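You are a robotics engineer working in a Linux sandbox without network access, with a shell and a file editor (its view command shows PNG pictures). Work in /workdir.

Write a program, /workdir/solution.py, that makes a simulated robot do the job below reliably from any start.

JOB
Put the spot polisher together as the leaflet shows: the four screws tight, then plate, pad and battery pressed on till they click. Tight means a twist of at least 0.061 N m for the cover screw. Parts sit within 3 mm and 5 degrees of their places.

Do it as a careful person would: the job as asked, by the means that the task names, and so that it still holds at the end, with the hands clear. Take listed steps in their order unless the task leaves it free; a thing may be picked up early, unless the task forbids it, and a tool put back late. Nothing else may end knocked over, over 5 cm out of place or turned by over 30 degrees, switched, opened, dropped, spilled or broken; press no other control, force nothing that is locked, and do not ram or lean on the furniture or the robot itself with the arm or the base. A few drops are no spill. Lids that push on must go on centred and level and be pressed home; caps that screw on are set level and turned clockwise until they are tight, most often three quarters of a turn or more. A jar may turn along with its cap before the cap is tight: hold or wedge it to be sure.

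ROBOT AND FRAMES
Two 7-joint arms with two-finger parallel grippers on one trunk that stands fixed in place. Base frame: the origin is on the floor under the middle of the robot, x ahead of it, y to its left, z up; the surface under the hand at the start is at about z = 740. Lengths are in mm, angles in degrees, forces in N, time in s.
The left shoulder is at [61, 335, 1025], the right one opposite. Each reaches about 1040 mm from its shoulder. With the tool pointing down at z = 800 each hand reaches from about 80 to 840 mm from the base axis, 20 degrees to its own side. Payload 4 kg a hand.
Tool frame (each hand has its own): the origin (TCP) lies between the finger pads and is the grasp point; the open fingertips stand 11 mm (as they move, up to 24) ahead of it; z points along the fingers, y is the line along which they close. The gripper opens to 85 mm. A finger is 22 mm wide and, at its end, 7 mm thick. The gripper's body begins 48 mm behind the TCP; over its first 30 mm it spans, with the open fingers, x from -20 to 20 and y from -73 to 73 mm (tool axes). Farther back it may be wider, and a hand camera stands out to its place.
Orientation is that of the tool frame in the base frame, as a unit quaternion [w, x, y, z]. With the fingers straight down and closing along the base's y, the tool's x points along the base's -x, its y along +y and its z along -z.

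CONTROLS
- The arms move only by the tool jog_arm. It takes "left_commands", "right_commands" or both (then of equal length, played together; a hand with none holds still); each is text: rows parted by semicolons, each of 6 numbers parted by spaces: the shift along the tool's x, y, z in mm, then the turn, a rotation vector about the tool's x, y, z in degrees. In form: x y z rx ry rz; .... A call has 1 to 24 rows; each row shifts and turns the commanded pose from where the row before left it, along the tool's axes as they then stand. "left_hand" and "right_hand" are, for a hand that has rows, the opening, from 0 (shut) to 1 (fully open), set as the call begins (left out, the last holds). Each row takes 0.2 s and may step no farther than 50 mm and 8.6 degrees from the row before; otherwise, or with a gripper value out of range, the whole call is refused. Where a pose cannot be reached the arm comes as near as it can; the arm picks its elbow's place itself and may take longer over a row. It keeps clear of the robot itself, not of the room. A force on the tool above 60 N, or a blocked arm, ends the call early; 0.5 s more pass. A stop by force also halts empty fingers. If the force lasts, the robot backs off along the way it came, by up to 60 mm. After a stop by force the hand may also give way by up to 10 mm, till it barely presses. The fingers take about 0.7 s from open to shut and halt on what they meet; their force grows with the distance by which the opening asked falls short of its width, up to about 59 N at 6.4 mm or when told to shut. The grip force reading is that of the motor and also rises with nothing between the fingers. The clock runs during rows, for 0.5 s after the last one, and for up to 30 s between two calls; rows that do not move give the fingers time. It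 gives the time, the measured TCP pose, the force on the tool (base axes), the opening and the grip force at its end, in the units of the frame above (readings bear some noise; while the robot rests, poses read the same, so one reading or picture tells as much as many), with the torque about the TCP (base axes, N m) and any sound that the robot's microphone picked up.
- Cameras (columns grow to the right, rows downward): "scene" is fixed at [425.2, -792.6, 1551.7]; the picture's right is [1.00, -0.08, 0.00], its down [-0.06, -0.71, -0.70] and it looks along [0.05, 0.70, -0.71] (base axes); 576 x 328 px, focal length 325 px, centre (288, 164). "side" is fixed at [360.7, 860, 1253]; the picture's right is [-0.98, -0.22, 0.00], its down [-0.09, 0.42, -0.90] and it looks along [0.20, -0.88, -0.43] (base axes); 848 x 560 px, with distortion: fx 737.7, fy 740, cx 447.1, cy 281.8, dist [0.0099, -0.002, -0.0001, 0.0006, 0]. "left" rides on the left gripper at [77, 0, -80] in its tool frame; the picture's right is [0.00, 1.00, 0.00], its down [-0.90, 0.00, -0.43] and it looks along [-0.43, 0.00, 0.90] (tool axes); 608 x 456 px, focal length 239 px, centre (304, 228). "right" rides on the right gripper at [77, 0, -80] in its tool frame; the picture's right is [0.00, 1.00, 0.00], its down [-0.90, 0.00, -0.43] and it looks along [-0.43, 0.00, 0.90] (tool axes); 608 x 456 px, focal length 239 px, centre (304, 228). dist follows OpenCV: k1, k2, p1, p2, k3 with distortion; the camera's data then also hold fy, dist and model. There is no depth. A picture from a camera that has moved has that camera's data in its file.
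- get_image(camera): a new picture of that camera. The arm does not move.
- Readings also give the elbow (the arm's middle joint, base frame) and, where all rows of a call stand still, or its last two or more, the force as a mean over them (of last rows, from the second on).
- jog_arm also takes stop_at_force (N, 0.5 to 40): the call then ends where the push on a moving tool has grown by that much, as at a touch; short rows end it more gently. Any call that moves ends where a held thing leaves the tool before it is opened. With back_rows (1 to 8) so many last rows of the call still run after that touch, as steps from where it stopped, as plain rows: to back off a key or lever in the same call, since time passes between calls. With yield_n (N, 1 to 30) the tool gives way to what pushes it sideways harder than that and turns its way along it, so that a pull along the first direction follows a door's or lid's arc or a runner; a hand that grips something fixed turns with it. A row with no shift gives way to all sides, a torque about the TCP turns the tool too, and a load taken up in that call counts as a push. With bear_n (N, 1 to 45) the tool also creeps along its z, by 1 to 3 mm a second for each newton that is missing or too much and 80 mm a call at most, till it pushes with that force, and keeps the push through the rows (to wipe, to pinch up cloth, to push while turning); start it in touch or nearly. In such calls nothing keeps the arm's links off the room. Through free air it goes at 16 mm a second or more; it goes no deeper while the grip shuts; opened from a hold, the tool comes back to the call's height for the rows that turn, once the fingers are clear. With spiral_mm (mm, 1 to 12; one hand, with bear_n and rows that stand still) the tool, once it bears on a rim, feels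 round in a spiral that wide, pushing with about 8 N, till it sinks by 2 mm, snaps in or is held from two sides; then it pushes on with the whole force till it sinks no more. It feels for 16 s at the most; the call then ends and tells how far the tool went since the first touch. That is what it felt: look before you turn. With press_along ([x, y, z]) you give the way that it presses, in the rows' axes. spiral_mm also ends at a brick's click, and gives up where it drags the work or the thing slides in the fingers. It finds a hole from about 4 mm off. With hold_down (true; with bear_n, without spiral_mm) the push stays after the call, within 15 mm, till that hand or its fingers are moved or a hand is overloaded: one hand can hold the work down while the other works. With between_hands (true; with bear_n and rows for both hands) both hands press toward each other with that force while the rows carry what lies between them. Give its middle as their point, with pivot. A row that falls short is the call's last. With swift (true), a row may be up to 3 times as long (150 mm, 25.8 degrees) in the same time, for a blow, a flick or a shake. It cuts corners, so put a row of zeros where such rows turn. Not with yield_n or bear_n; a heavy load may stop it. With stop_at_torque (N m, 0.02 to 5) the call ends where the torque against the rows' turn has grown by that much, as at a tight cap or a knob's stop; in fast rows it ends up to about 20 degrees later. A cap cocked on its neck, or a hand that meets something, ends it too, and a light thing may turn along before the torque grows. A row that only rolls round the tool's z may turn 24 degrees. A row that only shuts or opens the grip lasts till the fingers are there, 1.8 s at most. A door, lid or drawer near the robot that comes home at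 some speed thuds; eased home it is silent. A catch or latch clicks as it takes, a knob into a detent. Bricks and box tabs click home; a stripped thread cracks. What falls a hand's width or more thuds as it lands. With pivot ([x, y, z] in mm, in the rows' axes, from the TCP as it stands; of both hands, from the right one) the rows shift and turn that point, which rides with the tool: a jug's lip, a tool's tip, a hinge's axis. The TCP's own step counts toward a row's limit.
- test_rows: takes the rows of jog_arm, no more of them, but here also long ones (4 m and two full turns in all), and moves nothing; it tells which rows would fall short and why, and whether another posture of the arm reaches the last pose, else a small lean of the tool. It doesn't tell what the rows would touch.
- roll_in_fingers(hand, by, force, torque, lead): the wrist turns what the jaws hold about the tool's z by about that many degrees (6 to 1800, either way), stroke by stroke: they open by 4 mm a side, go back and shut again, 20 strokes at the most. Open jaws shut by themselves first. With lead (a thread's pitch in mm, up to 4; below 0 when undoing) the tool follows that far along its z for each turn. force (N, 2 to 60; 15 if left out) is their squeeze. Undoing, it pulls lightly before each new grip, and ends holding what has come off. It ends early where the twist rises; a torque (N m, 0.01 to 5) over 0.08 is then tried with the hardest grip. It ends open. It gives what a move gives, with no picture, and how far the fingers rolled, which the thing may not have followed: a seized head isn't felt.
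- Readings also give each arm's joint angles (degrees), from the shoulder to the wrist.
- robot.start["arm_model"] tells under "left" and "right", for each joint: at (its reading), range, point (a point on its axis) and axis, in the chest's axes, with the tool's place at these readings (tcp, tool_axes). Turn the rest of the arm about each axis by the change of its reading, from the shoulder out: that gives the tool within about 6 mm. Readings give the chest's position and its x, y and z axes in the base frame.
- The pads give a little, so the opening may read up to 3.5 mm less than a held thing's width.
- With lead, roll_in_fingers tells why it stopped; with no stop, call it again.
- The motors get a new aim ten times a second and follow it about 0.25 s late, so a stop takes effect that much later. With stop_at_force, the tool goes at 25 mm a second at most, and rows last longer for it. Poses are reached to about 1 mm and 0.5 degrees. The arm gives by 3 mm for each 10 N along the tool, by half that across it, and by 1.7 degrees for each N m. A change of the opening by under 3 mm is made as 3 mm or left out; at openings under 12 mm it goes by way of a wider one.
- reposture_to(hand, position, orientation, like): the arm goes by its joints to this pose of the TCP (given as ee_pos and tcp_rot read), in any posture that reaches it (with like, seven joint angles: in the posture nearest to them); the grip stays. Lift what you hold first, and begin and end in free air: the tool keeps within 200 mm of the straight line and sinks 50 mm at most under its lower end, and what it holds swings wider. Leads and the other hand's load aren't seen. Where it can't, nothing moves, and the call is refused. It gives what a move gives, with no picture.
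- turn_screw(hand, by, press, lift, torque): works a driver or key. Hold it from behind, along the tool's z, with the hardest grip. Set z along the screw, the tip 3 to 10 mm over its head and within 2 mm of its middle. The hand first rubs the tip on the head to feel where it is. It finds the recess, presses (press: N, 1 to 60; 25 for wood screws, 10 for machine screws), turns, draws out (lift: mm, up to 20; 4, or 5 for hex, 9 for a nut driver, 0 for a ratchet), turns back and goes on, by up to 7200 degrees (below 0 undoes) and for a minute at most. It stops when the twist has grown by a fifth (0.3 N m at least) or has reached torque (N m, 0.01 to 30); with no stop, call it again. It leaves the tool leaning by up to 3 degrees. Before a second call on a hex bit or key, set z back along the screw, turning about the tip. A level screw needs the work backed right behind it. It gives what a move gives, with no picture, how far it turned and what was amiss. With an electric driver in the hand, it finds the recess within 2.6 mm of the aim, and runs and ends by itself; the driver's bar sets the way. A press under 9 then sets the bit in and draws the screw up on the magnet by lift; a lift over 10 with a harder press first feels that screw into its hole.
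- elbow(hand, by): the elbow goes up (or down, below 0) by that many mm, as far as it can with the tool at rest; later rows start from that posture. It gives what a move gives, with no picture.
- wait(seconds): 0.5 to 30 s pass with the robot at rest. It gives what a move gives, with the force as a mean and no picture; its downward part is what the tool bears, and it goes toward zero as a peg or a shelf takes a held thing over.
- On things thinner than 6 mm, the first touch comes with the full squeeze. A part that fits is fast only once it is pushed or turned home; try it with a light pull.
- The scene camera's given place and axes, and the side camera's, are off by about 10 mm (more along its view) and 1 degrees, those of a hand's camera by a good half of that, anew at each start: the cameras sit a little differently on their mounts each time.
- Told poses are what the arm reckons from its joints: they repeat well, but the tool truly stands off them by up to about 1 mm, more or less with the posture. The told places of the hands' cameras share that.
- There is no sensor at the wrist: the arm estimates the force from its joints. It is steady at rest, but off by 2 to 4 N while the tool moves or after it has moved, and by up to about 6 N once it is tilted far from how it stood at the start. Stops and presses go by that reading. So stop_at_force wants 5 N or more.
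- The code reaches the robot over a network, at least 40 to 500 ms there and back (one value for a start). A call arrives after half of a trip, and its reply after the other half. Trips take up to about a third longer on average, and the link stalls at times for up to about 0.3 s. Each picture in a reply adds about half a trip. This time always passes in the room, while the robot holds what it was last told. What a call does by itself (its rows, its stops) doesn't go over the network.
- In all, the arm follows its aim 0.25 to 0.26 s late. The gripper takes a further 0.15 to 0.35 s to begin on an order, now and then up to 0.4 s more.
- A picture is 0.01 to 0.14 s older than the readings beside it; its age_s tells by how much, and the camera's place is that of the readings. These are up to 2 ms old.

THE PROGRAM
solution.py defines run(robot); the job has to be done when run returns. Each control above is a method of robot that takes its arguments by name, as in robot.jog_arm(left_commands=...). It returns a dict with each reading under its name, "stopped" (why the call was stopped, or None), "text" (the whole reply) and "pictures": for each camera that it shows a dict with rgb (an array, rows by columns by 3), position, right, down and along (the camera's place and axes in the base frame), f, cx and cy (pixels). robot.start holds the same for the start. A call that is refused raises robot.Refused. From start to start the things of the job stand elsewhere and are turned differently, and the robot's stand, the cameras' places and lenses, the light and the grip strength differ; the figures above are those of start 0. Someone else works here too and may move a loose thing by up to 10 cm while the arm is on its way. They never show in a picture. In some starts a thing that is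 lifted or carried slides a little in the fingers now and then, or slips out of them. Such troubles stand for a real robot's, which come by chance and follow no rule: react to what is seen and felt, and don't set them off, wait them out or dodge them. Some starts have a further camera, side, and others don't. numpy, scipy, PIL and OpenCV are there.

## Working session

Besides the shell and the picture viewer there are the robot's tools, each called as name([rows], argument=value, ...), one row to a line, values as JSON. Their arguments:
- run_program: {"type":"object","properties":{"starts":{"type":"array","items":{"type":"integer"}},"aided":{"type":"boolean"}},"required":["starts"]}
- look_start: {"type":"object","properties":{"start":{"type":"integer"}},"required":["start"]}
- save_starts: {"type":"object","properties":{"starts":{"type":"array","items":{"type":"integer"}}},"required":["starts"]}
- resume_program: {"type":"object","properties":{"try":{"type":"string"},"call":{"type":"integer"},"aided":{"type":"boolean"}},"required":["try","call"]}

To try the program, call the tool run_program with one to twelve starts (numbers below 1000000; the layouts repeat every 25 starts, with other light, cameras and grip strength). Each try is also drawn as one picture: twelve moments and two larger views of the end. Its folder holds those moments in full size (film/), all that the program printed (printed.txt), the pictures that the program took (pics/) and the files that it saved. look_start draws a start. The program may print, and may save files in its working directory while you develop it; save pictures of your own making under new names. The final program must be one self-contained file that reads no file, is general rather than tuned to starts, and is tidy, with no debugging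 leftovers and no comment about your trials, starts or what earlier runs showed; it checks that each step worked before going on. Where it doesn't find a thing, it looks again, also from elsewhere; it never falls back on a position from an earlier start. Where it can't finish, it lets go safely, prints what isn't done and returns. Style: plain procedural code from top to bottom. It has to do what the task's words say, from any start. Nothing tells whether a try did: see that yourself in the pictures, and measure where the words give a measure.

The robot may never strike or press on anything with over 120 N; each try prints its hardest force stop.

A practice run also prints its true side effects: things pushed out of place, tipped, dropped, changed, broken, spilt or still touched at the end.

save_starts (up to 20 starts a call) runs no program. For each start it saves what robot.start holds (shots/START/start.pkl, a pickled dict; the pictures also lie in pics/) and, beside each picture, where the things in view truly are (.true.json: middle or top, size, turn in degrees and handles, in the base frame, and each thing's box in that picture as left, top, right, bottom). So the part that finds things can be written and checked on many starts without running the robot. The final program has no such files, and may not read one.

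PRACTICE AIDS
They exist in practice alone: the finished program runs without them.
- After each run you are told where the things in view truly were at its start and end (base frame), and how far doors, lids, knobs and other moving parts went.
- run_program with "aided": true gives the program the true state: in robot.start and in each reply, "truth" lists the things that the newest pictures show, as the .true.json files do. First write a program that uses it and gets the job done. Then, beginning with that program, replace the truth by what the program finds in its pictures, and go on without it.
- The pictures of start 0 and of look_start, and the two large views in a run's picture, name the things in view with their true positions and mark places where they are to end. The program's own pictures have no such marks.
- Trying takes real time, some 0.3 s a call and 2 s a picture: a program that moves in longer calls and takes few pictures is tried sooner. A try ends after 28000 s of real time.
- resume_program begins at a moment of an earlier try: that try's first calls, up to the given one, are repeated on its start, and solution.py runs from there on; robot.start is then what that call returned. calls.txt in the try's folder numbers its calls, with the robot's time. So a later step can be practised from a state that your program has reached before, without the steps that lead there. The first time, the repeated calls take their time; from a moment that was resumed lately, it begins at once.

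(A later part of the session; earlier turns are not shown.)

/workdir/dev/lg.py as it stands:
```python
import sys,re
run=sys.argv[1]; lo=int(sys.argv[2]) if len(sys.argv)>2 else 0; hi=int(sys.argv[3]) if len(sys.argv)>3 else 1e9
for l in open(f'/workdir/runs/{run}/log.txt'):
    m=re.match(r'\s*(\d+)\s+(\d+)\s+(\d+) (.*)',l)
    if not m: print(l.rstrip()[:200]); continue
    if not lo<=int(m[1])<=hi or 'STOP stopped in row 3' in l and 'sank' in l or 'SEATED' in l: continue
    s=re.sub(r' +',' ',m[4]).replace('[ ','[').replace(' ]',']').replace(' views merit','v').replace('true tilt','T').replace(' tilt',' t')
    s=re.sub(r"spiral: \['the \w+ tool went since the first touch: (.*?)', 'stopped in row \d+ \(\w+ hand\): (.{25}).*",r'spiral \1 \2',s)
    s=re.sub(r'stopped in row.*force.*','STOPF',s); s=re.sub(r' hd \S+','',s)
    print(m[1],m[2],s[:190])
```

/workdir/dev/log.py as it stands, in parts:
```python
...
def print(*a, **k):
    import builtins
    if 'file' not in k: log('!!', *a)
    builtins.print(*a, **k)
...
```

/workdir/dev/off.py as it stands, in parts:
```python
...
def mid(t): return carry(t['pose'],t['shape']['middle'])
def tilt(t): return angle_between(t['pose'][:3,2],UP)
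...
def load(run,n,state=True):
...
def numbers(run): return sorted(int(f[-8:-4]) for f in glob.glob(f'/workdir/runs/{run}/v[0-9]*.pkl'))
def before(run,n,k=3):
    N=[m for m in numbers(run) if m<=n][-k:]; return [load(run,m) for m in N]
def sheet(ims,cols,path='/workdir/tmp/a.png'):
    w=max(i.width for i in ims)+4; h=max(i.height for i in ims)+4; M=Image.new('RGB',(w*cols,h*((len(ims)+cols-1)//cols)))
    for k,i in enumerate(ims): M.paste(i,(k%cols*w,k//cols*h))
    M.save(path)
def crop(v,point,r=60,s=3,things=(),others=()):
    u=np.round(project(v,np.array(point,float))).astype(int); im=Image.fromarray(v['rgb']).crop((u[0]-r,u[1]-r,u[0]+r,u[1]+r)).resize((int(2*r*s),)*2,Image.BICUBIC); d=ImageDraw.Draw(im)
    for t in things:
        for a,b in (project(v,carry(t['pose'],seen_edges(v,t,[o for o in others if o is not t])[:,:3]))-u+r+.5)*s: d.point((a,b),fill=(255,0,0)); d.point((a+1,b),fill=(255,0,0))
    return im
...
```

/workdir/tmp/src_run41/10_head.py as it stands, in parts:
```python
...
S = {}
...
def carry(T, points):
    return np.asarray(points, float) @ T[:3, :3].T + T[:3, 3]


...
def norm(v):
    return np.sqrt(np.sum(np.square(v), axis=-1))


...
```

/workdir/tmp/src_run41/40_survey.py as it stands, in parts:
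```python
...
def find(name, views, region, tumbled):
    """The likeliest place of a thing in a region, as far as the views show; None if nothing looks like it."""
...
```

```bash
cd /workdir && python3 dev/lg.py 045_start155 | head -3 | cut -c1-200; python3 dev/lg.py 045_start155 | tail -12 | cut -c1-200; grep -l "754" runs/*start{5,22,105,122,130,147,172,155}/log.txt 2>/dev/null; for r in $(ls -d runs/*start{5,22,105,122,130,147,172} 2>/dev/null); do echo $r; python3 dev/lg.py $(basename $r) 2>/dev/null| grep -A6 -E "seen screw.* 75[345]\.[0-9]*\] t +[0-9]\." | cut -c1-170 | head -12; done
```

```text
0 0 == look_over table
28 57 stock table 740.0 H [580.3 89.4 740.] missing [] 0.81 0.77 0.76 0.73 0.79 0.76 0.76 0.77 0.61 0.81 0.71 0.70 0.68 0.57 116s
28 57 == mount red bearing
844 1946  seen screw 4 3v 0.36 [749.2 -194.5 744.5] t 84.0 yaw -96.6 | err [142.2 -257.5 -62.5] T 0 yaw -85.0 3s
844 1946  no plan
850 1985  shoved right [758. -222.4 766.2] [758. -177.4 766.2] [758.2 -177.7 796.3]
859 2000  seen screw 4 3v 0.38 [749.1 -195.6 744.3] t 84.0 yaw 90.2 | err [35.1 91.4 -10.7] T 12 yaw 125.0 3s
885 2054 stock table 740.0 H [580.3 89.4 740.] missing ['screw 4'] 4s
893 2072 stock table 740.0 H [580.3 89.4 740.] missing [] 0.50 2s
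902 2088  seen screw 4 3v 0.43 [750.6 -242.7 743.8] t 102.6 yaw 3.6 | err [36.6 44.3 -11.2] T 12 yaw 125.0 3s
911 2106 stock table 740.0 H [580.3 89.4 740.] missing ['screw 4'] 1s
919 2120 stock table 740.0 H [580.3 89.4 740.] missing ['screw 4'] 2s
927 2141 stock table 740.0 H [580.3 89.4 740.] missing [] 0.46 2s
936 2158  seen screw 4 3v 0.33 [625.3 136.8 748.9] t 85.5 yaw 10.5 | err [18.3 19.8 -58.1] T 0 yaw 77.0 2s
939 2166 !! Stopped: dev timeout. Not done: mount screw 4, mount blue bearing, mount spacer, mount counterweight, mount shroud, mount plate, press plate, mount pad, press pad, mount battery, press ba
runs/019_start5/log.txt
runs/024_start22/log.txt
runs/037_start130/log.txt
runs/045_start172/log.txt
runs/045_start155/log.txt
runs/006_start5
runs/008_start22
runs/008_start5
runs/019_start5
352 1054  seen screw 4 3v 0.49 [712.2 -288.3 755.3] t 1.1 yaw -172.7 | err [0.2 -0.3 1.3] T 0 yaw 125.0 2s
352 1054  no plan
352 1054 !! there is no way to get at the screw 4; trying again
359 1098  seen screw 4 3v 0.46 [712.1 -288.4 755.4] t 1.2 yaw 102.5 | err [0.1 -0.4 1.4] T 0 yaw 125.0 2s
359 1098  no plan
359 1098 !! there is no way to get at the screw 4; trying again
367 1140 !! Stopped: dev timeout. Not done: mount screw 4, mount blue bearing, mount spacer, mount counterweight, mount shroud, mount plate, press plate, mount pad, press
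runs/021_start5
254 672  seen screw 4 3v 0.50 [711.9 -288.2 755.2] t 3.2 yaw -129.2 | err [-0.1 -0.2 1.2] T 0 yaw 125.0 2s
254 672  no plan
254 672  plan right w8 pitch0 lean3 x5.0 d1.0 o28/20 c7.3 [553.2 62.8 800.8] 6s
260 713  took merit 0.32 w 7.1 g 63.0 short [0. 0. 0.] offset [-0.1 -0.4 0.7]
262 717  hold slid [0.2 0.2 0.1] [-0.1 -0. 0.9] w 7.1 g 62.6 offset [0.1 -0.7 -0.] [553.2 62.3 829.8] t 0.3 yaw -30.6 | err [0.2 0.3 -0.2] T 3 yaw -122.0
263 720  lower from 18 high -0.2 [-0.3 -0.6] F [0.7, 0.4, 2.4] 
272 735  seen screw 4 3v 0.62 [553.3 63. 807.3] t 0.5 yaw -30.0 | err [0.3 0. 0.3] T 0 yaw -109.0 1s
runs/024_start22
307 794  seen screw 4 3v 0.55 [706.5 -342.1 754.9] t 1.0 yaw 162.0 | err [0.5 -1.1 0.9] T 0 yaw -151.0 1s
307 794  no plan
307 794  plan right w8 pitch0 lean1 x0.0 d1.0 o28/20 c6.7 [554. 12.5 800.3] 8s
313 836  took merit 0.22 w 7.1 g 47.5 short [0. 0. 0.] offset [0.7 -0.5 -0.]
314 840  STOP stopped in row 15 (right hand): the held thing left the tool; the commanded pose is now the measured one
314 840 !! the screw 4 slipped out; trying again
321 851  seen screw 4 3v 0.22 [538.8 19.7 749.7] t 83.3 yaw 97.6 | err [-14.2 -47.3 -57.3] T 0 yaw 164.0 2s
runs/037_start130
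433 948  seen screw 4 3v 0.53 [712. -288.1 754.8] t 1.4 yaw 10.9 | err [-0. -0.1 0.8] T 0 yaw 125.0 3s
433 948  no plan
433 948  plan right w8 pitch10 lean11 x-8.5 d1.0 o28/20 c8.9 [607.1 117. 800.6] 7s
437 985  touch planned 0.0 found [0.1 -0.4 -0.3] F [-0.4, 1.2, 2.6] offset [-0.2 -0.1 0.1]
439 988  took merit 0.31 w 7.2 g 61.5 short [-0. 0. 0.] offset [-0.2 -0.1 0.1]
441 992  hold slid [-0.2 -0.2 -0.] [0. -0. 0.9] w 7.2 g 61.4 offset [-0.1 -0.3 0.] [605.5 117. 828.8] t 0.3 yaw 29.4 | err [0.5 -0. -0.2] T 1 yaw 151.0
443 996  peck high -0.1 [611.7 117. 845.5] [0.4 0.2] F [-2.1, 0.9, 0.5] w 7.2 
runs/037_start147
runs/038_start22
runs/039_start22
runs/045_start172
431 1127  seen screw 4 3v 0.48 [706.4 -341. 754.4] t 2.0 yaw -118.6 | err [0.4 0. 0.4] T 0 yaw -151.0 3s
431 1127  no plan
431 1127  plan screw 4 right w8 pitch0 lean2 x0.0 d1.0 o28/20 c9.6 [607.7 66.9 800.] 8s
435 1167  touch planned 0.0 found [0.1 -0. -0.4] F [0.8, 0.2, -0.1] offset [0.1 -0.4 0.3]
437 1170  took merit 0.28 w 7.2 g 41.9 short [0. 0. 0.] offset [0.1 -0.4 0.3]
440 1177  hold slid [-0. -0.1 0.] [0. -0.1 0.] w 7.2 g 41.6 offset [-0.2 -0.2 0.9] [606.1 66.7 831.5] t 0.5 yaw -149.6 | err [1.1 -0.3 -0.5] T 2 yaw -179.0
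442 1182  peck high 0.2 [607.7 66.8 843.8] [-0.2 0.2] F [0.3, -1.4, 0.0] w 7.2 Exception ignored on flushing sys.stdout:
BrokenPipeError: [Errno 32] Broken pipe
```

```bash
cd /workdir && cat > tmp/v.py <<'E'
exec(open('dev/off.py').read())
run='045_start155'
V=before(run,259,3)+before(run,530,3)+before(run,575,3)+[load(run,n) for n in numbers(run) if 559<n<566]
print([v['n'] for v in V])
ims=[crop(v,[712,-290,762],40,3) for v in V]
sheet(ims,5)
E
python3 tmp/v.py; cat src/30_sight.py
```

```text
[253, 256, 259, 524, 527, 530, 569, 572, 575, 562]


# ---------------------------------------------------------------- pictures

def paint_table():
    """For each paint and each colour of a balanced picture: how well they agree, from 0 to 1."""
    r, g, b = np.log((np.indices((64, 64, 64)).reshape(3, -1) + 0.5) / 40 + 0.04)
    table = []
    for name, (red, blue, bright, spread) in PAINTS.items():
        tint = np.array([red, blue])
        seen = np.c_[r - g, b - g]
        share = np.clip(seen @ tint / (tint @ tint + 1e-6), *((0.35, 3) if name in ("red", "blue") else (0.6, 1.6)))
        slack = 0.022 + 0.11 * share * norm(tint) + 0.01 / np.exp(g)
        misfit = (norm(seen - share[:, None] * tint) / slack) ** 2 + (((r + g + b) / 3 - bright) / spread) ** 4
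        table.append(np.exp(-0.5 * misfit))
    return np.array(table, np.float32)


AGREEMENT = paint_table()
MOUNT = shift(77, 0, -80) @ turn(y=-25.5) @ turn(z=90)


def told_pose(picture):
    T = shift(*picture["position"])
    T[:3, :3] = Rotation.from_matrix(np.array([picture[k] for k in ("right", "down", "along")]).T).as_matrix()
    return T


def faintest(grain, brightness):
    """The weakest step in a picture that counts as an edge."""
    return 1.5 * grain + np.minimum(brightness / 8, 14)


def develop(hand, picture, tool, width):
    """A view: the picture, its balanced colours, and the distance to its edges for each of eight directions."""
    light = cv2.GaussianBlur(np.asarray(picture["rgb"], np.float32) ** 2, (0, 0), 0.7)
    samples = light[:340:4, ::4].reshape(-1, 3)
    light *= 160 ** 2 / np.median(samples[samples[:, 1] > np.percentile(samples[:, 1], 35)], axis=0)
    image = np.sqrt(light)
    code = np.clip(image / 4, 0, 63).astype(np.int32) @ np.array([4096, 64, 1], np.int32)
    dx, dy = cv2.Sobel(image, -1, 1, 0), cv2.Sobel(image, -1, 0, 1)
    grain = float(np.median(np.hypot(dx, dy).max(axis=2)))
    gain = 30 / faintest(grain, cv2.blur(image.mean(axis=2), (3, 3)))[..., None]
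    lines = cv2.Canny(np.int16(dx * gain), np.int16(dy * gain), 30, 54, L2gradient=True) > 0
    doubled = cv2.GaussianBlur(np.dstack([(dx * dx - dy * dy).sum(axis=2), 2 * (dx * dy).sum(axis=2)]), (0, 0), 0.7)
    normal = np.degrees(np.arctan2(doubled[..., 1], doubled[..., 0])) / 2
    gaps = np.array([cv2.distanceTransform(np.uint8(~(lines & (np.abs(wrap(normal - 22.5 * k, 180)) < 24))), cv2.DIST_L2, 5)
                     for k in range(8)])
    return dict(hand=hand, width=width, pose=tool @ MOUNT, tool=tool, gripper=dict(shape=gripper(round(width)), pose=tool),
                f=picture["f"], centre=np.array([picture["cx"], picture["cy"]]) - 0.5, imprints={},
                light=light, code=code, gaps=np.uint8(np.minimum(gaps * 8, 255)), grain=grain)


def camera(view):
    return view["pose"] @ S["lens"][view["hand"]]["pose"]


def pixels(view, local):
    return view["centre"] + view["f"] * local[..., :2] / np.maximum(local[..., 2:], 5.0)


def project(view, points):
    return pixels(view, carry(inv(camera(view)), points))


def in_frame(view, uv, margin=3):
    return ((uv > margin) & (uv < np.array(view["code"].shape[::-1]) - 1 - margin)).all(axis=-1)


def imprint(view, thing):
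    """A thing's depth and its edges in a view, at half the picture's size."""
    key = id(thing["shape"]), thing["pose"].tobytes(), camera(view).tobytes()
    if key not in view["imprints"]:
        shape, T = thing["shape"], inv(camera(view)) @ thing["pose"]
        view["imprints"][key] = []
        busy = np.array([prism["rough"] or "printed" in shape for prism in shape["prisms"]])[shape["owners"]]
        for points in shape["skin"], np.r_[shape["skin"][busy], edges(shape, inv(T)[:3, 3])[:, :3]]:
            local = carry(T, points)
            uv = pixels(view, local)
            shown = in_frame(view, uv, 0) & (local[:, 2] > 30)
            view["imprints"][key].append((tuple(np.int16(uv[shown, ::-1] / 2 + 0.25).T), np.float32(local[shown, 2])))
    return view["imprints"][key]


def backdrop(view, things):
    """Notes in the view how deep the known things lie at each pixel, and which edges they account for."""
    rows, columns = view["code"].shape
    depth, fresh = np.full((rows // 2, columns // 2), 1e4, np.float32), np.ones((rows // 2, columns // 2), np.float32)
    for thing in things:
        np.minimum.at(depth, *imprint(view, thing)[0])
    depth = cv2.erode(depth, np.ones((3, 3)))
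    farthest = cv2.dilate(depth, np.ones((3, 3)))
    for thing in things:
        at, depths = imprint(view, thing)[1]
        fresh[tuple(index[depths < farthest[at] + 7] for index in at)] = 0.3
    view["depth"], view["fresh"] = (cv2.resize(image, (columns, rows), interpolation=cv2.INTER_NEAREST)
                                    for image in (depth, cv2.erode(fresh, np.ones((3, 3)))))
    shape = view["gripper"]["shape"]
    local = carry(inv(camera(view)) @ view["tool"], shape["skin"])
    for k in range(len(shape["prisms"])):
        own = local[(shape["owners"] == k) & (local[:, 2] > 35)]
        if len(own) > 2:
            hull = cv2.convexHull(np.int32(np.round(pixels(view, own))))
            cv2.fillConvexPoly(view["depth"], hull, 0.0)
            cv2.polylines(view["depth"], [hull], True, 0.0, 7)


# ---------------------------------------------------------------- fitting shapes to edges

def seen_edges(view, thing, others):
    """The edge points and tangents of a thing, in its own frame, that the view can show."""
    eye = camera(view)[:3, 3]
    found = edges(thing["shape"], carry(inv(thing["pose"]), eye))
    found = found[in_frame(view, project(view, carry(thing["pose"], found[:, :3])))]
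    found = found[::len(found) // 700 + 1]
    if len(found):
        found = found[~hidden(carry(thing["pose"], found[:, :3]), eye, [thing, view["gripper"], *others])]
    return found


def trace(view, thing, found, reach):
    """For each edge point: how far off the picture's edge lies, how clear it is, and how a shift moves the point."""
    eye = camera(view)
    local = carry(inv(eye) @ thing["pose"], found[:, :3])
    uv = pixels(view, local)
    along = unit(pixels(view, carry(inv(eye) @ thing["pose"], found[:, :3] + 0.1 * found[:, 3:])) - uv)
    across = np.c_[-along[:, 1], along[:, 0]]
    steps = np.arange(-reach - 1.0, reach + 1.01, 0.25)
    spots = np.float32(uv[:, None] + steps[:, None] * across[:, None])
    profile = sum(cv2.remap(view["light"], spots + np.float32(k * along[:, None]), None, cv2.INTER_LINEAR,
                            borderMode=cv2.BORDER_REPLICATE) for k in (-0.8, 0, 0.8)) / 3
    slope, contrast = (norm(p[:, 4:] - p[:, :-4]) / np.sqrt(3) for p in (profile, np.sqrt(profile)))
    steps = steps[2:-2]
    peaks = np.pad((slope[:, 1:-1] >= slope[:, :-2]) & (slope[:, 1:-1] >= slope[:, 2:]), ((0, 0), (1, 1)))
    clear = peaks * contrast / (contrast + faintest(view["grain"], np.sqrt(profile[:, 2:-2]).mean(axis=2)) / 4)
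    best = np.argmax(clear * np.exp(-0.5 * (steps / reach) ** 2), axis=1)
    weights = (slope / 1000) ** 4 * np.exp(-0.5 * ((steps - steps[best][:, None]) / 0.6) ** 2)
    offsets = weights @ steps / (weights.sum(axis=1) + 1e-20)
    pull = np.c_[across, -(across * local[:, :2]).sum(axis=1) / local[:, 2]] * view["f"] / local[:, 2:]
    return offsets, clear[np.arange(len(best)), best], pull @ eye[:3, :3].T


def clarity(views, thing, others):
    """How strong, on the whole, the pictures' edges are along those of a thing."""
    total, count = 0.0, 1e-6
    for view in views:
        found = seen_edges(view, thing, others)
        if len(found) > 5:
            off, clear, _ = trace(view, thing, found, 1.5)
            weight = max(norm(camera(view)[:3, 3] - middle(thing)), 120) ** -2
            total, count = total + weight * (clear / (1 + (off / 1.2) ** 4)).sum(), count + weight * len(found)
    return total / count


def middle(thing):
    return carry(thing["pose"], thing["shape"]["middle"])


def pivot(frame):
    """The axes in which a frame's spread is given: a held thing's grip, else base axes for things."""
    if "grip" in frame:
        return frame["grip"]
    return shift(*middle(frame)) if "shape" in frame else frame["pose"]


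def adjust(sights, loose, others=(), reaches=(5, 3, 3, 2, 1.5, 1.5)):
    """Moves the loose frames, each within its spread, till the things lie on the edges in their views.

    sights holds (view, thing) pairs; loose holds (frame, spread) pairs, a frame being a thing, a view or a lens.
    """
    slots = {id(frame): slice(6 * k, 6 * k + 6) for k, (frame, _) in enumerate(loose)}
    spreads = np.concatenate([spread for _, spread in loose]) + 1e-4
    moved = np.zeros(len(spreads))
    for stage, reach in enumerate(reaches):
        if stage % 3 == 0:
            traced = [(view, thing, seen_edges(view, thing, [t for t in others if t is not thing])) for view, thing in sights]
        rows, offsets, weights = [], [], []
        for view, thing, found in traced:
            if len(found) < 6:
                continue
            off, clear, pull = trace(view, thing, found, reach)
            points, row = carry(thing["pose"], found[:, :3]), np.zeros((len(found), len(spreads)))
            for frame, T, sign in (thing, pivot(thing), 1), (S["lens"][view["hand"]], camera(view), -1), (view, pivot(view), -1):
                if id(frame) in slots:
                    lever = np.radians(np.cross(points - T[:3, 3], pull))
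                    row[:, slots[id(frame)]] = sign * np.c_[pull @ T[:3, :3], lever @ T[:3, :3]]
            rows.append(row)
            offsets.append(off)
            weights.append(clear ** 2 * min(1.0, 100 / len(found)))
        if not rows:
            return
        rows, offsets, weights = np.vstack(rows), np.concatenate(offsets), np.concatenate(weights)
        step = np.zeros(len(spreads))
        for _ in range(4):
            trust = weights / (1 + ((offsets - rows @ step) / (0.35 * reach)) ** 2) * min(1.0, 2 / reach) ** 2
            step = np.linalg.solve((rows.T * trust) @ rows + np.diag(spreads ** -2),
                                   (rows.T * trust) @ offsets - moved / spreads ** 2)
        moved += step
        for frame, _ in loose:
            frame["pose"] = pivot(frame) @ nudge(step[slots[id(frame)]]) @ inv(pivot(frame)) @ frame["pose"]


# ---------------------------------------------------------------- searching for shapes

HEIGHTS = np.linspace(0.994, -0.994, 170)
DIRECTIONS = np.c_[np.cos(2.39996 * np.arange(170)), np.sin(2.39996 * np.arange(170)), HEIGHTS / np.sqrt(1 - HEIGHTS ** 2)]
DIRECTIONS = np.float32(unit(DIRECTIONS))
MARKS = 36
FLOOR = np.array([200.0, -700.0])


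def some(rows, count, weights=None):
    return rows[S["rng"].choice(len(rows), count, len(rows) < count or weights is not None,
                                None if weights is None else weights / weights.sum())]


def evenly(rows, weights):
    return rows[np.searchsorted(np.cumsum(weights), (np.arange(MARKS) + 0.5) / MARKS * weights.sum())]


def sketch(shape, direction):
    """As seen from a direction: some edge points, their neighbours along the edge, some skin points and their paints."""
    eye, thing = shape["middle"] + direction * (200 + shape["size"].max()), [dict(shape=shape, pose=np.eye(4))]
    lines = some(edges(shape, eye), 8 * MARKS)
    lines = lines[~hidden(lines[:, :3], eye, thing)]
    flat, ways = np.cross(lines[:, :3], direction), unit(np.cross(lines[:, 3:], direction))
    near, parallel = norm(flat[:, None] - flat) < 1 + shape["size"].max() / 40, (ways @ ways.T) ** 8
    lines = evenly(lines, 1 / (near.sum(axis=1) * np.sqrt(parallel.sum(axis=1) + 1)))
    spots = some(np.arange(len(shape["skin"])), 8 * MARKS)
    facing = np.maximum(solid_gap(shape["prisms"], shape["skin"][spots] + 0.5 * direction), 0)
    spots = evenly(spots, facing ** 2 * ~hidden(shape["skin"][spots], eye, thing) + 1e-9)
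    return np.r_[lines[:, :3], shape["skin"][spots], lines[:, :3] + 0.5 * lines[:, 3:]], shape["paints"][spots]


def glance(views, shape, poses, slack):
    """How well each pose of a shape agrees with the views in edges and in colour; slack is in mm."""
    if "sketches" not in shape:
        shape["sketches"] = np.full((len(DIRECTIONS), 3 * MARKS, 3), np.nan, np.float32), np.zeros((len(DIRECTIONS), MARKS), int)
    points, paints = shape["sketches"]
    sums, counts, cover = np.zeros((len(poses), 2)), np.zeros((len(poses), 2)), np.zeros(len(poses))
    for view in views:
        T = np.float32(inv(camera(view)) @ poses)
        middle = T[:, :3, :3] @ np.float32(shape["middle"]) + T[:, :3, 3]
        shown = np.flatnonzero(in_frame(view, pixels(view, middle), -shape["size"].max() / 2) & (middle[:, 2] > 30))
        T, scale = T[shown], view["f"] / middle[shown, 2:]
        picks = np.argmax(-(middle[shown, None] @ T[:, :3, :3])[:, 0] @ DIRECTIONS.T, axis=1)
        for k in np.unique(picks[np.isnan(points[picks, 0, 0])]):
            points[k], paints[k] = sketch(shape, DIRECTIONS[k])
        local = points[picks] @ T[:, :3, :3].transpose(0, 2, 1) + T[:, None, :3, 3]
        uv = pixels(view, local)
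        along, uv = uv[:, 2 * MARKS:] - uv[:, :MARKS], uv[:, :2 * MARKS]
        inside = in_frame(view, uv)
        at = np.where(inside, np.int32(uv[..., 1] + 0.5) * view["code"].shape[1] + np.int32(uv[..., 0] + 0.5), 0)
        seen = inside & (view["depth"].ravel()[at] > local[:, :2 * MARKS, 2] - 9)
        cover[shown] += seen[:, :MARKS].mean(axis=1) * inside.mean(axis=1) ** 2 + shape.get("printed", 0)
        seen = seen * np.minimum(scale, 2) / MARKS
        slant = np.int32(np.arctan2(along[..., 1], along[..., 0]) * (8 / np.pi) + 12.5) % 8
        misses = view["gaps"].reshape(8, -1)[slant, at[:, :MARKS]] / (8.8 + 8 * slack * scale)
        if shape.get("printed"):
            colours = view["gaps"].reshape(8, -1)[:, at[:, MARKS:]].min(axis=0) < 50
        else:
            colours = AGREEMENT[paints[picks], view["code"].ravel()[at[:, MARKS:]]]
            seen[:, MARKS:] *= np.where(paints[picks] > 1, 6, 1)
        marks = np.c_[view["fresh"].ravel()[at[:, :MARKS]] / (1 + misses ** 4), colours]
        sums[shown] += (marks * seen).reshape(-1, 2, MARKS).sum(axis=2)
        counts[shown] += seen.reshape(-1, 2, MARKS).sum(axis=2)
    lines, colours = (sums / (counts + 0.1)).T
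    return lines * (0.25 + 0.75 * np.minimum(colours / 0.55, 1)) * np.minimum(cover / min(0.4 * len(views), 1.2), 1)


def merit(views, shape, pose):
    """The agreement of one pose, marked down where poses beside it agree as well."""
    bearings = heading(pose[:3, 2]) + np.arange(0, 360, 45)
    aside = [shift(*0.45 * shape["size"].max() * turn(z=angle)[:3, 0]) @ pose for angle in bearings]
    own, *others = glance(views, shape, np.array([pose, *aside]), 0.7)
    return min(own, 2.5 * (own - max(others)))


def cells(points):
    return tuple(np.moveaxis(np.int32(np.clip((points[..., :2] - FLOOR) / 2, 0, (499, 699))), -1, 0))


def relief(things):
    """The height of the table and the things on it, in cells of 2 mm."""
    ground = np.full((500, 700), S["table"], np.float32)
    for thing in things:
        points = carry(thing["pose"], thing["shape"]["skin"])
        np.maximum.at(ground, cells(points), np.float32(points[:, 2]))
    return cv2.morphologyEx(ground, cv2.MORPH_CLOSE, np.ones((3, 3)))


def rest(shape, poses, ground):
    """Lets each pose down, or raises it, till the shape rests on the ground."""
    if "feet" not in shape:
        shape["feet"] = np.unique(shape["skin"][np.argmax(shape["skin"] @ DIRECTIONS.T, axis=0)], axis=0)
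    feet = shape["feet"] @ poses[:, :3, :3].transpose(0, 2, 1) + poses[:, None, :3, 3]
    poses[:, 2, 3] += (ground[cells(feet)] - feet[..., 2]).max(axis=1)
    return poses


def guesses(views, shape, count, tumbled, region):
    """Poses that put a point of the shape on a pixel of its colour, with the middle inside the region."""
    found = []
    for cue in shape["cues"]:
        paint, rays = list(PAINTS).index(cue), [np.zeros((0, 7))]
        for view in views:
            weights = AGREEMENT[paint, view["code"]] ** 2 * (view["depth"] > 0) * np.where(view["depth"] < 1e4, 0.3, 1)
            weights *= view["fresh"] ** 3
            if not any(PAINTS[cue][:2]) or cue == "paper":
                weights *= view["gaps"].min(axis=0) < 14
            v, u = np.nonzero(weights > 0.02)
            T = camera(view)
            ways = lift((np.c_[u, v] - view["centre"]) / view["f"], 1) @ T[:3, :3].T
            depth = np.minimum(view["depth"][v, u], (T[2, 3] - S["table"]) / np.maximum(-ways[:, 2], 0.05))
            spots = T[:3, 3] + ways * depth[:, None]
            inside = (np.abs(spots[:, :2] - region[0]) < region[1] + shape["size"].max()).all(axis=1)
            rays.append(np.c_[spots, ways / np.minimum(ways[:, 2:], -0.05), weights[v, u]][inside])
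        rays = np.vstack(rays)
        if len(rays):
            rays = some(rays, count // len(shape["cues"]), rays[:, 6])
            attitudes = Rotation.random(len(rays), S["rng"]) if tumbled else Rotation.from_euler(
                "yz", np.c_[S["rng"].choice(shape["lies"], len(rays)), S["rng"].uniform(0, 360, len(rays))], degrees=True)
            poses = np.tile(np.eye(4), (len(rays), 1, 1))
            poses[:, :3, :3] = attitudes.as_matrix()
            anchors = attitudes.apply(some(shape["skin"][shape["paints"] == paint], len(rays)))
            above = rest(shape, poses, np.zeros((500, 700)))[:, 2, 3] + anchors[:, 2]
            poses[:, :3, 3] = rays[:, :3] + rays[:, 3:6] * above[:, None] - anchors
            middles = poses[:, :2, :3] @ shape["middle"] + poses[:, :2, 3]
            found.append(poses[(np.abs(middles - region[0]) < region[1]).all(axis=1)])
    return np.vstack(found) if found else np.zeros((0, 4, 4))


def shake(shape, poses, reach, tumbled):
    """The poses, each moved about by some reach."""
    sizes = reach * S["rng"].uniform(0.2, 1, (len(poses), 1))
    spins = S["rng"].normal(size=(len(poses), 3)) * sizes / (0.35 * shape["size"].max()) * (tumbled, tumbled, 1)
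    out = poses.copy()
    out[:, :3, :3] = Rotation.from_rotvec(spins).as_matrix() @ poses[:, :3, :3]
    out[:, :3, 3] += (poses - out)[:, :3, :3] @ shape["middle"] + S["rng"].normal(size=(len(poses), 3)) * sizes
    return out


def search(views, shape, others, tumbled, region):
    """The few poses of a shape, resting on the table or on the other things, that agree best with the views."""
    ground = cv2.erode(relief(others), np.ones((3, 3)))
    for view in views:
        backdrop(view, others)
    poses = guesses(views, shape, 12000 if tumbled else 3000, tumbled, region)
    if not len(poses):
        return []
    first = 2 + shape["size"].max() / 22
    for slack, keep in np.geomspace((first, 200 if tumbled else 70), (0.8, 14), 12 if tumbled else 7):
        poses = rest(shape, poses, ground)
        poses = poses[np.argsort(-glance(views, shape, poses, slack))]
        places = (poses[:, :2, :3] @ shape["middle"] + poses[:, :2, 3]) / (3 * first)
        kinds = np.c_[places, 1.5 * poses[:, :3, 2], poses[:, :2, 0] * (shape["turns"] < 5)]
        best = poses[np.sort(np.unique(np.round(kinds), axis=0, return_index=True)[1])[:int(keep)]]
        poses = np.vstack([best, shake(shape, np.repeat(best, 12, axis=0), slack, tumbled),
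                           shake(shape, np.repeat(best[:8], 25, axis=0), slack, tumbled)])
    return sorted(best, key=lambda pose: -merit(views, shape, pose))[:3]
```

View /workdir/tmp/a.png

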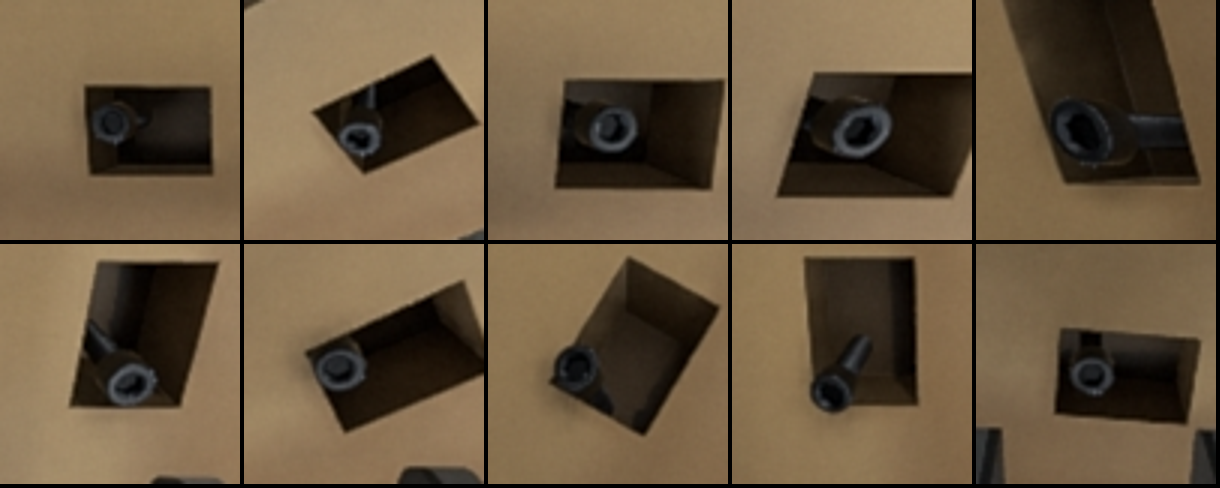

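```bash
cd /workdir && grep -E "^56[0-7] " runs/045_start155/jogs.txt | cut -c1-230; grep -E "^43[3-7] " runs/045_start172/jogs.txt | cut -c1-230; python3 dev/lg.py 045_start172 | awk '/== mount screw 4/{p=1} /== mount blue/{p=0} p' | cut -c1-160; python3 dev/lg.py 045_start172 | sed -n 2p | cut -c1-200;  python3 dev/lg.py 037_start130 | awk '/== mount screw 4/{p=1} /== mount blue/{p=0} p' | cut -c1-160 | head -30
```

```text
560 right 2 [ 18.2   0.  -67.8   0.    0.    0. ] {} aim0 [ 771.4 -232.8  787.6] -> [ 771.3 -232.4  859.2] F [1.3, 0.0, 0.9] w 84.8 0.0 J [ 27.  69.  56.  36. -38.  81. -59.] 
561 right 14 [-22.6  76.2  38.1   8.8 -11.6 -64.4] {'right_hand': 0.3352941176470588} aim0 [ 771.4 -232.8  857.8] -> [ 711.  -289.3  821.7] F [1.1, -0.9, 0.8] w 28.4 0.1 J [ 18.  61.  39.  56. -37.  73.  20.] 
563 right 6 [ 0.3  0.  34.7 -0.   0.   0. ] {'stop_at_force': 9.0} aim0 [ 710.4 -289.6  821.2] -> [ 711.1 -288.9  786.9] F [1.6, -0.3, 0.7] w 28.4 0.1 J [ 18.  64.  38.  57. -37.  69.  20.] 
564 right 1 [0. 0. 0. 0. 0. 0.] {'right_hand': 0.0} aim0 [ 711.2 -289.1  786.5] -> [ 711.5 -289.4  789.4] F [2.1, -1.0, 2.7] w 0.0 41.1 J [ 18.  63.  38.  57. -37.  69.  20.] 
565 right 1 [0. 0. 0. 0. 0. 0.] {'right_hand': 0.3352941176470588} aim0 [ 711.2 -289.1  786.5] -> [ 711.3 -289.   786.8] F [0.8, -0.9, -0.4] w 28.8 0.1 J [ 18.  64.  38.  57. -37.  69.  21.] 
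566 right 5 [  0.   0. -35.   0.   0.   0.] {} aim0 [ 711.2 -289.1  786.5] -> [ 711.1 -289.8  822.3] F [1.1, -0.9, -0.7] w 28.8 0.0 J [ 18.  61.  38.  56. -36.  72.  20.] 
567 right 1 [  0.6  -0.5 -34.2   0.    0.    0. ] {} aim0 [ 710.9 -289.7  821.9] -> [ 710.7 -289.6  856.6] F [2.4, -1.2, -0.2] w 28.8 0.0 J [ 18.  59.  40.  54. -36.  76.  19.] 
433 right 19 [  -7.9   34.5   33.5    1.6    0.4 -121.4] {'right_hand': 0.3352941176470588} aim0 [ 716.6 -302.   855.8] -> [ 706.  -342.2  822.5] F [-1.1, -0.3, 1.3] w 28.4 0.0 J [-15.  62. -35.  55.  30.  71.  48.] 
435 right 7 [-0.  -0.  35.2 -0.   0.   0.1] {'stop_at_force': 9.0} aim0 [ 706.2 -343.3  821.8] -> [ 706.6 -342.2  786.2] F [0.8, 0.2, -0.1] w 28.4 0.1 J [-15.  64. -34.  56.  31.  67.  47.] 
436 right 1 [0. 0. 0. 0. 0. 0.] {'right_hand': 0.0} aim0 [ 706.5 -342.2  786.7] -> [ 706.6 -342.3  786.5] F [0.9, -0.5, -0.4] w 7.2 41.9 J [-15.  64. -34.  56.  31.  67.  47.] 
437 right 5 [  0.8  -0.2 -25.    0.    0.    0. ] {} aim0 [ 706.5 -342.2  786.7] -> [ 706.4 -341.6  811. ] F [0.0, -1.3, -1.0] w 7.2 41.9 J [-15.  62. -34.  55.  30.  69.  48.] 
415 1094 == mount screw 4
424 1113 stock table 740.0 H [580.7 39.9 740.] missing [] 0.53 2s
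431 1127  seen screw 4 3v 0.48 [706.4 -341. 754.4] t 2.0 yaw -118.6 | err [0.4 0. 0.4] T 0 yaw -151.0 3s
431 1127  no plan
431 1127  plan screw 4 right w8 pitch0 lean2 x0.0 d1.0 o28/20 c9.6 [607.7 66.9 800.] 8s
435 1167  touch planned 0.0 found [0.1 -0. -0.4] F [0.8, 0.2, -0.1] offset [0.1 -0.4 0.3]
437 1170  took merit 0.28 w 7.2 g 41.9 short [0. 0. 0.] offset [0.1 -0.4 0.3]
440 1177  hold slid [-0. -0.1 0.] [0. -0.1 0.] w 7.2 g 41.6 offset [-0.2 -0.2 0.9] [606.1 66.7 831.5] t 0.5 yaw -149.6 | err [1.1 -0.3 -0.5] T 2 yaw -179.0
442 1182  peck high 0.2 [607.7 66.8 843.8] [-0.2 0.2] F [0.3, -1.4, 0.0] w 7.2 
442 1182  pecked True
451 1201  seen screw 4 3v 0.65 [607.7 66.8 806.6] t 0.7 yaw -150.0 | err [0.7 -0.2 -0.4] T 0 yaw 180.0 1s
28 55 stock table 740.0 H [580.7 39.9 740.] missing ['screw 4'] 0.87 0.81 0.75 0.82 0.76 0.77 0.78 0.79 0.76 0.83 0.69 0.70 0.68 132s
304 724 == mount screw 4
313 737 stock table 740.6 H [580.1 90. 740.6] missing ['screw 4'] 2s
339 781 stock table 740.6 H [580.1 90. 740.6] missing ['screw 4'] 4s
341 788 stock table 740.6 H [580.1 90. 740.6] missing [] 0.48 1s
350 800  seen screw 4 3v 0.24 [620.3 -122.8 747.] t 83.4 yaw 85.9 | err [-91.7 165.2 -7.] T 0 yaw 125.0 3s
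358 813 stock table 740.6 H [580.1 90. 740.6] missing ['screw 4'] 2s
367 831 stock table 740.6 H [580.1 90. 740.6] missing ['screw 4'] 2s
374 843 stock table 740.6 H [580.1 90. 740.6] missing ['screw 4'] 2s
382 855 stock table 740.6 H [580.1 90. 740.6] missing ['screw 4'] 1s
391 873 stock table 740.6 H [580.1 90. 740.6] missing ['screw 4'] 2s
417 916 stock table 740.6 H [580.1 90. 740.6] missing ['screw 4'] 3s
425 932 stock table 740.6 H [580.1 90. 740.6] missing [] 0.52 2s
433 948  seen screw 4 3v 0.53 [712. -288.1 754.8] t 1.4 yaw 10.9 | err [-0. -0.1 0.8] T 0 yaw 125.0 3s
433 948  no plan
433 948  plan right w8 pitch10 lean11 x-8.5 d1.0 o28/20 c8.9 [607.1 117. 800.6] 7s
437 985  touch planned 0.0 found [0.1 -0.4 -0.3] F [-0.4, 1.2, 2.6] offset [-0.2 -0.1 0.1]
439 988  took merit 0.31 w 7.2 g 61.5 short [-0. 0. 0.] offset [-0.2 -0.1 0.1]
441 992  hold slid [-0.2 -0.2 -0.] [0. -0. 0.9] w 7.2 g 61.4 offset [-0.1 -0.3 0.] [605.5 117. 828.8] t 0.3 yaw 29.4 | err [0.5 -0. -0.2] T 1 yaw 151.0
443 996  peck high -0.1 [611.7 117. 845.5] [0.4 0.2] F [-2.1, 0.9, 0.5] w 7.2 
443 996  pecked True
452 1013  seen screw 4 3v 0.55 [607.4 116.6 806.6] t 1.0 yaw 30.0 | err [0.4 -0.4 -0.4] T 0 yaw 151.0 1s
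452 1013 == run_down screw 1
497 1124  STOP stopped in row 4 (left hand): the held thing left the tool; the commanded pose is now the measured one
499 1126  twirled 18 of 20 grips (61.2, 62.5) [129.0]
505 1136  thread left -0.56 [553.3 116.9 802.5] t 0.0 yaw 150.0 | err [0.3 -0.1 0.5] T 0 yaw 112.0
505 1136 == run_down screw 2
558 1259  twirled 20 of 20 grips (61.4, 62.1) [-37.0]
565 1270  thread left -0.77 [607.1 63.1 802.3] t 0.0 yaw -60.0 | err [0.1 0.1 0.3] T 0 yaw -73.0
565 1270 == run_down screw 3
620 1415  twirled 20 of 20 grips (61.1, 62.3) [173.0]
```

```bash
cd /workdir && cat > tmp/v.py <<'E'
exec(open('dev/off.py').read())
import re
def trial(run,n,k=3):
    V=before(run,n,k); S['things'].pop('screw 4',None)
    spot=carry(S['things']['block']['pose'],(0,-35,24))
    out=[]
    for tumbled in (False,True):
      for rep in range(2):
        x=find('screw 4',V,(spot[:2],np.full(2,14.)),tumbled)
        out.append('%.2f %s t%.0f'%(x['merit'],np.round(mid(x)-spot),tilt(x)) if x else '-')
    T=[t for v in V for t in v['truth'] if t['name']=='cover screw' and norm(np.array(t['centre'][:2])-spot[:2])<20]
    print(run,n,out,T and (np.round(T[0]['centre']-spot),T[0]['tilt']),flush=True)
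for n in 259,293,412,530,559,575,618,727,893: trial('045_start155',n)
trial('045_start172',424); trial('045_start172',431)
trial('042_start143',126); trial('042_start143',249); trial('042_start143',336)
E
python3 tmp/v.py
```

```text
045_start155 259 ['0.55 [  2.   8. -10.] t3', '0.53 [  2.   7. -10.] t3', '0.53 [ 1.  9. -9.] t12', '0.54 [ 1.  8. -9.] t7'] (array([  2.,   8., -10.]), 0)
045_start155 293 ['0.54 [ 3.  7. -9.] t4', '0.53 [ 3.  7. -9.] t4', '0.53 [ 2.  7. -9.] t1', '0.56 [ 3.  7. -9.] t4'] (array([  2.,   8., -10.]), 0)
045_start155 412 ['0.52 [  3.   7. -10.] t4', '0.53 [  3.   7. -10.] t4', '0.56 [  2.   7. -10.] t2', '0.54 [  3.   7. -10.] t4'] (array([  2.,   8., -10.]), 0)
045_start155 530 ['0.49 [  2.   7. -10.] t2', '0.49 [  2.   7. -10.] t2', '0.49 [ 3.  8. -9.] t8', '0.53 [  2.   7. -10.] t1'] (array([  2.,   8., -10.]), 0)
045_start155 559 ['0.51 [  2.   7. -10.] t1', '0.47 [  2.   7. -10.] t2', '0.44 [  3.   7. -10.] t6', '0.47 [  3.   6. -10.] t6'] (array([  2.,   8., -10.]), 0)
045_start155 575 ['0.38 [  6.  10. -10.] t2', '0.42 [  6.  10. -10.] t2', '0.44 [  5.   9. -10.] t11', '0.37 [  4.   9. -10.] t17'] (array([ 4.,  9., -9.]), 12)
045_start155 618 ['0.43 [  6.   9. -10.] t4', '0.44 [  6.   9. -10.] t4', '0.45 [  5.   8. -10.] t12', '0.42 [ 3.  9. -9.] t20'] (array([ 4.,  9., -9.]), 12)
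045_start155 727 ['0.45 [  5.  10. -10.] t4', '0.44 [  5.   9. -10.] t5', '0.46 [  5.   9. -10.] t9', '0.46 [  5.   9. -10.] t10'] (array([ 4.,  9., -9.]), 12)
045_start155 893 ['0.43 [  5.  10. -11.] t5', '0.43 [  6.  10. -11.] t2', '0.44 [  5.   9. -10.] t9', '0.42 [  4.   9. -10.] t16'] (array([ 4.,  9., -9.]), 12)
045_start172 424 ['0.52 [ -4.   4. -10.] t2', '0.53 [ -4.   4. -10.] t2', '0.52 [ -4.   4. -10.] t2', '0.55 [ -4.   4. -10.] t3'] (array([ -4.,   4., -10.]), 0)
045_start172 431 ['0.50 [ -4.   4. -10.] t1', '0.49 [ -4.   4. -10.] t2', '0.44 [ -4.   4. -10.] t1', '0.46 [ -4.   4. -10.] t2'] (array([ -4.,   4., -10.]), 0)
042_start143 126 ['0.19 [ -6.  -0. -18.] t84', '0.13 [ -6.   4. -21.] t84', '0.22 [-34.   6.   3.] t97', '0.20 [ -4.   1. -17.] t76'] []
042_start143 249 ['-', '-', '-', '-'] []
042_start143 336 ['0.17 [ -4.  -1. -18.] t86', '0.12 [-17.   0.  10.] t1', '0.22 [ -1.  -1. -18.] t89', '0.22 [ -6.  -0. -17.] t79'] []
```

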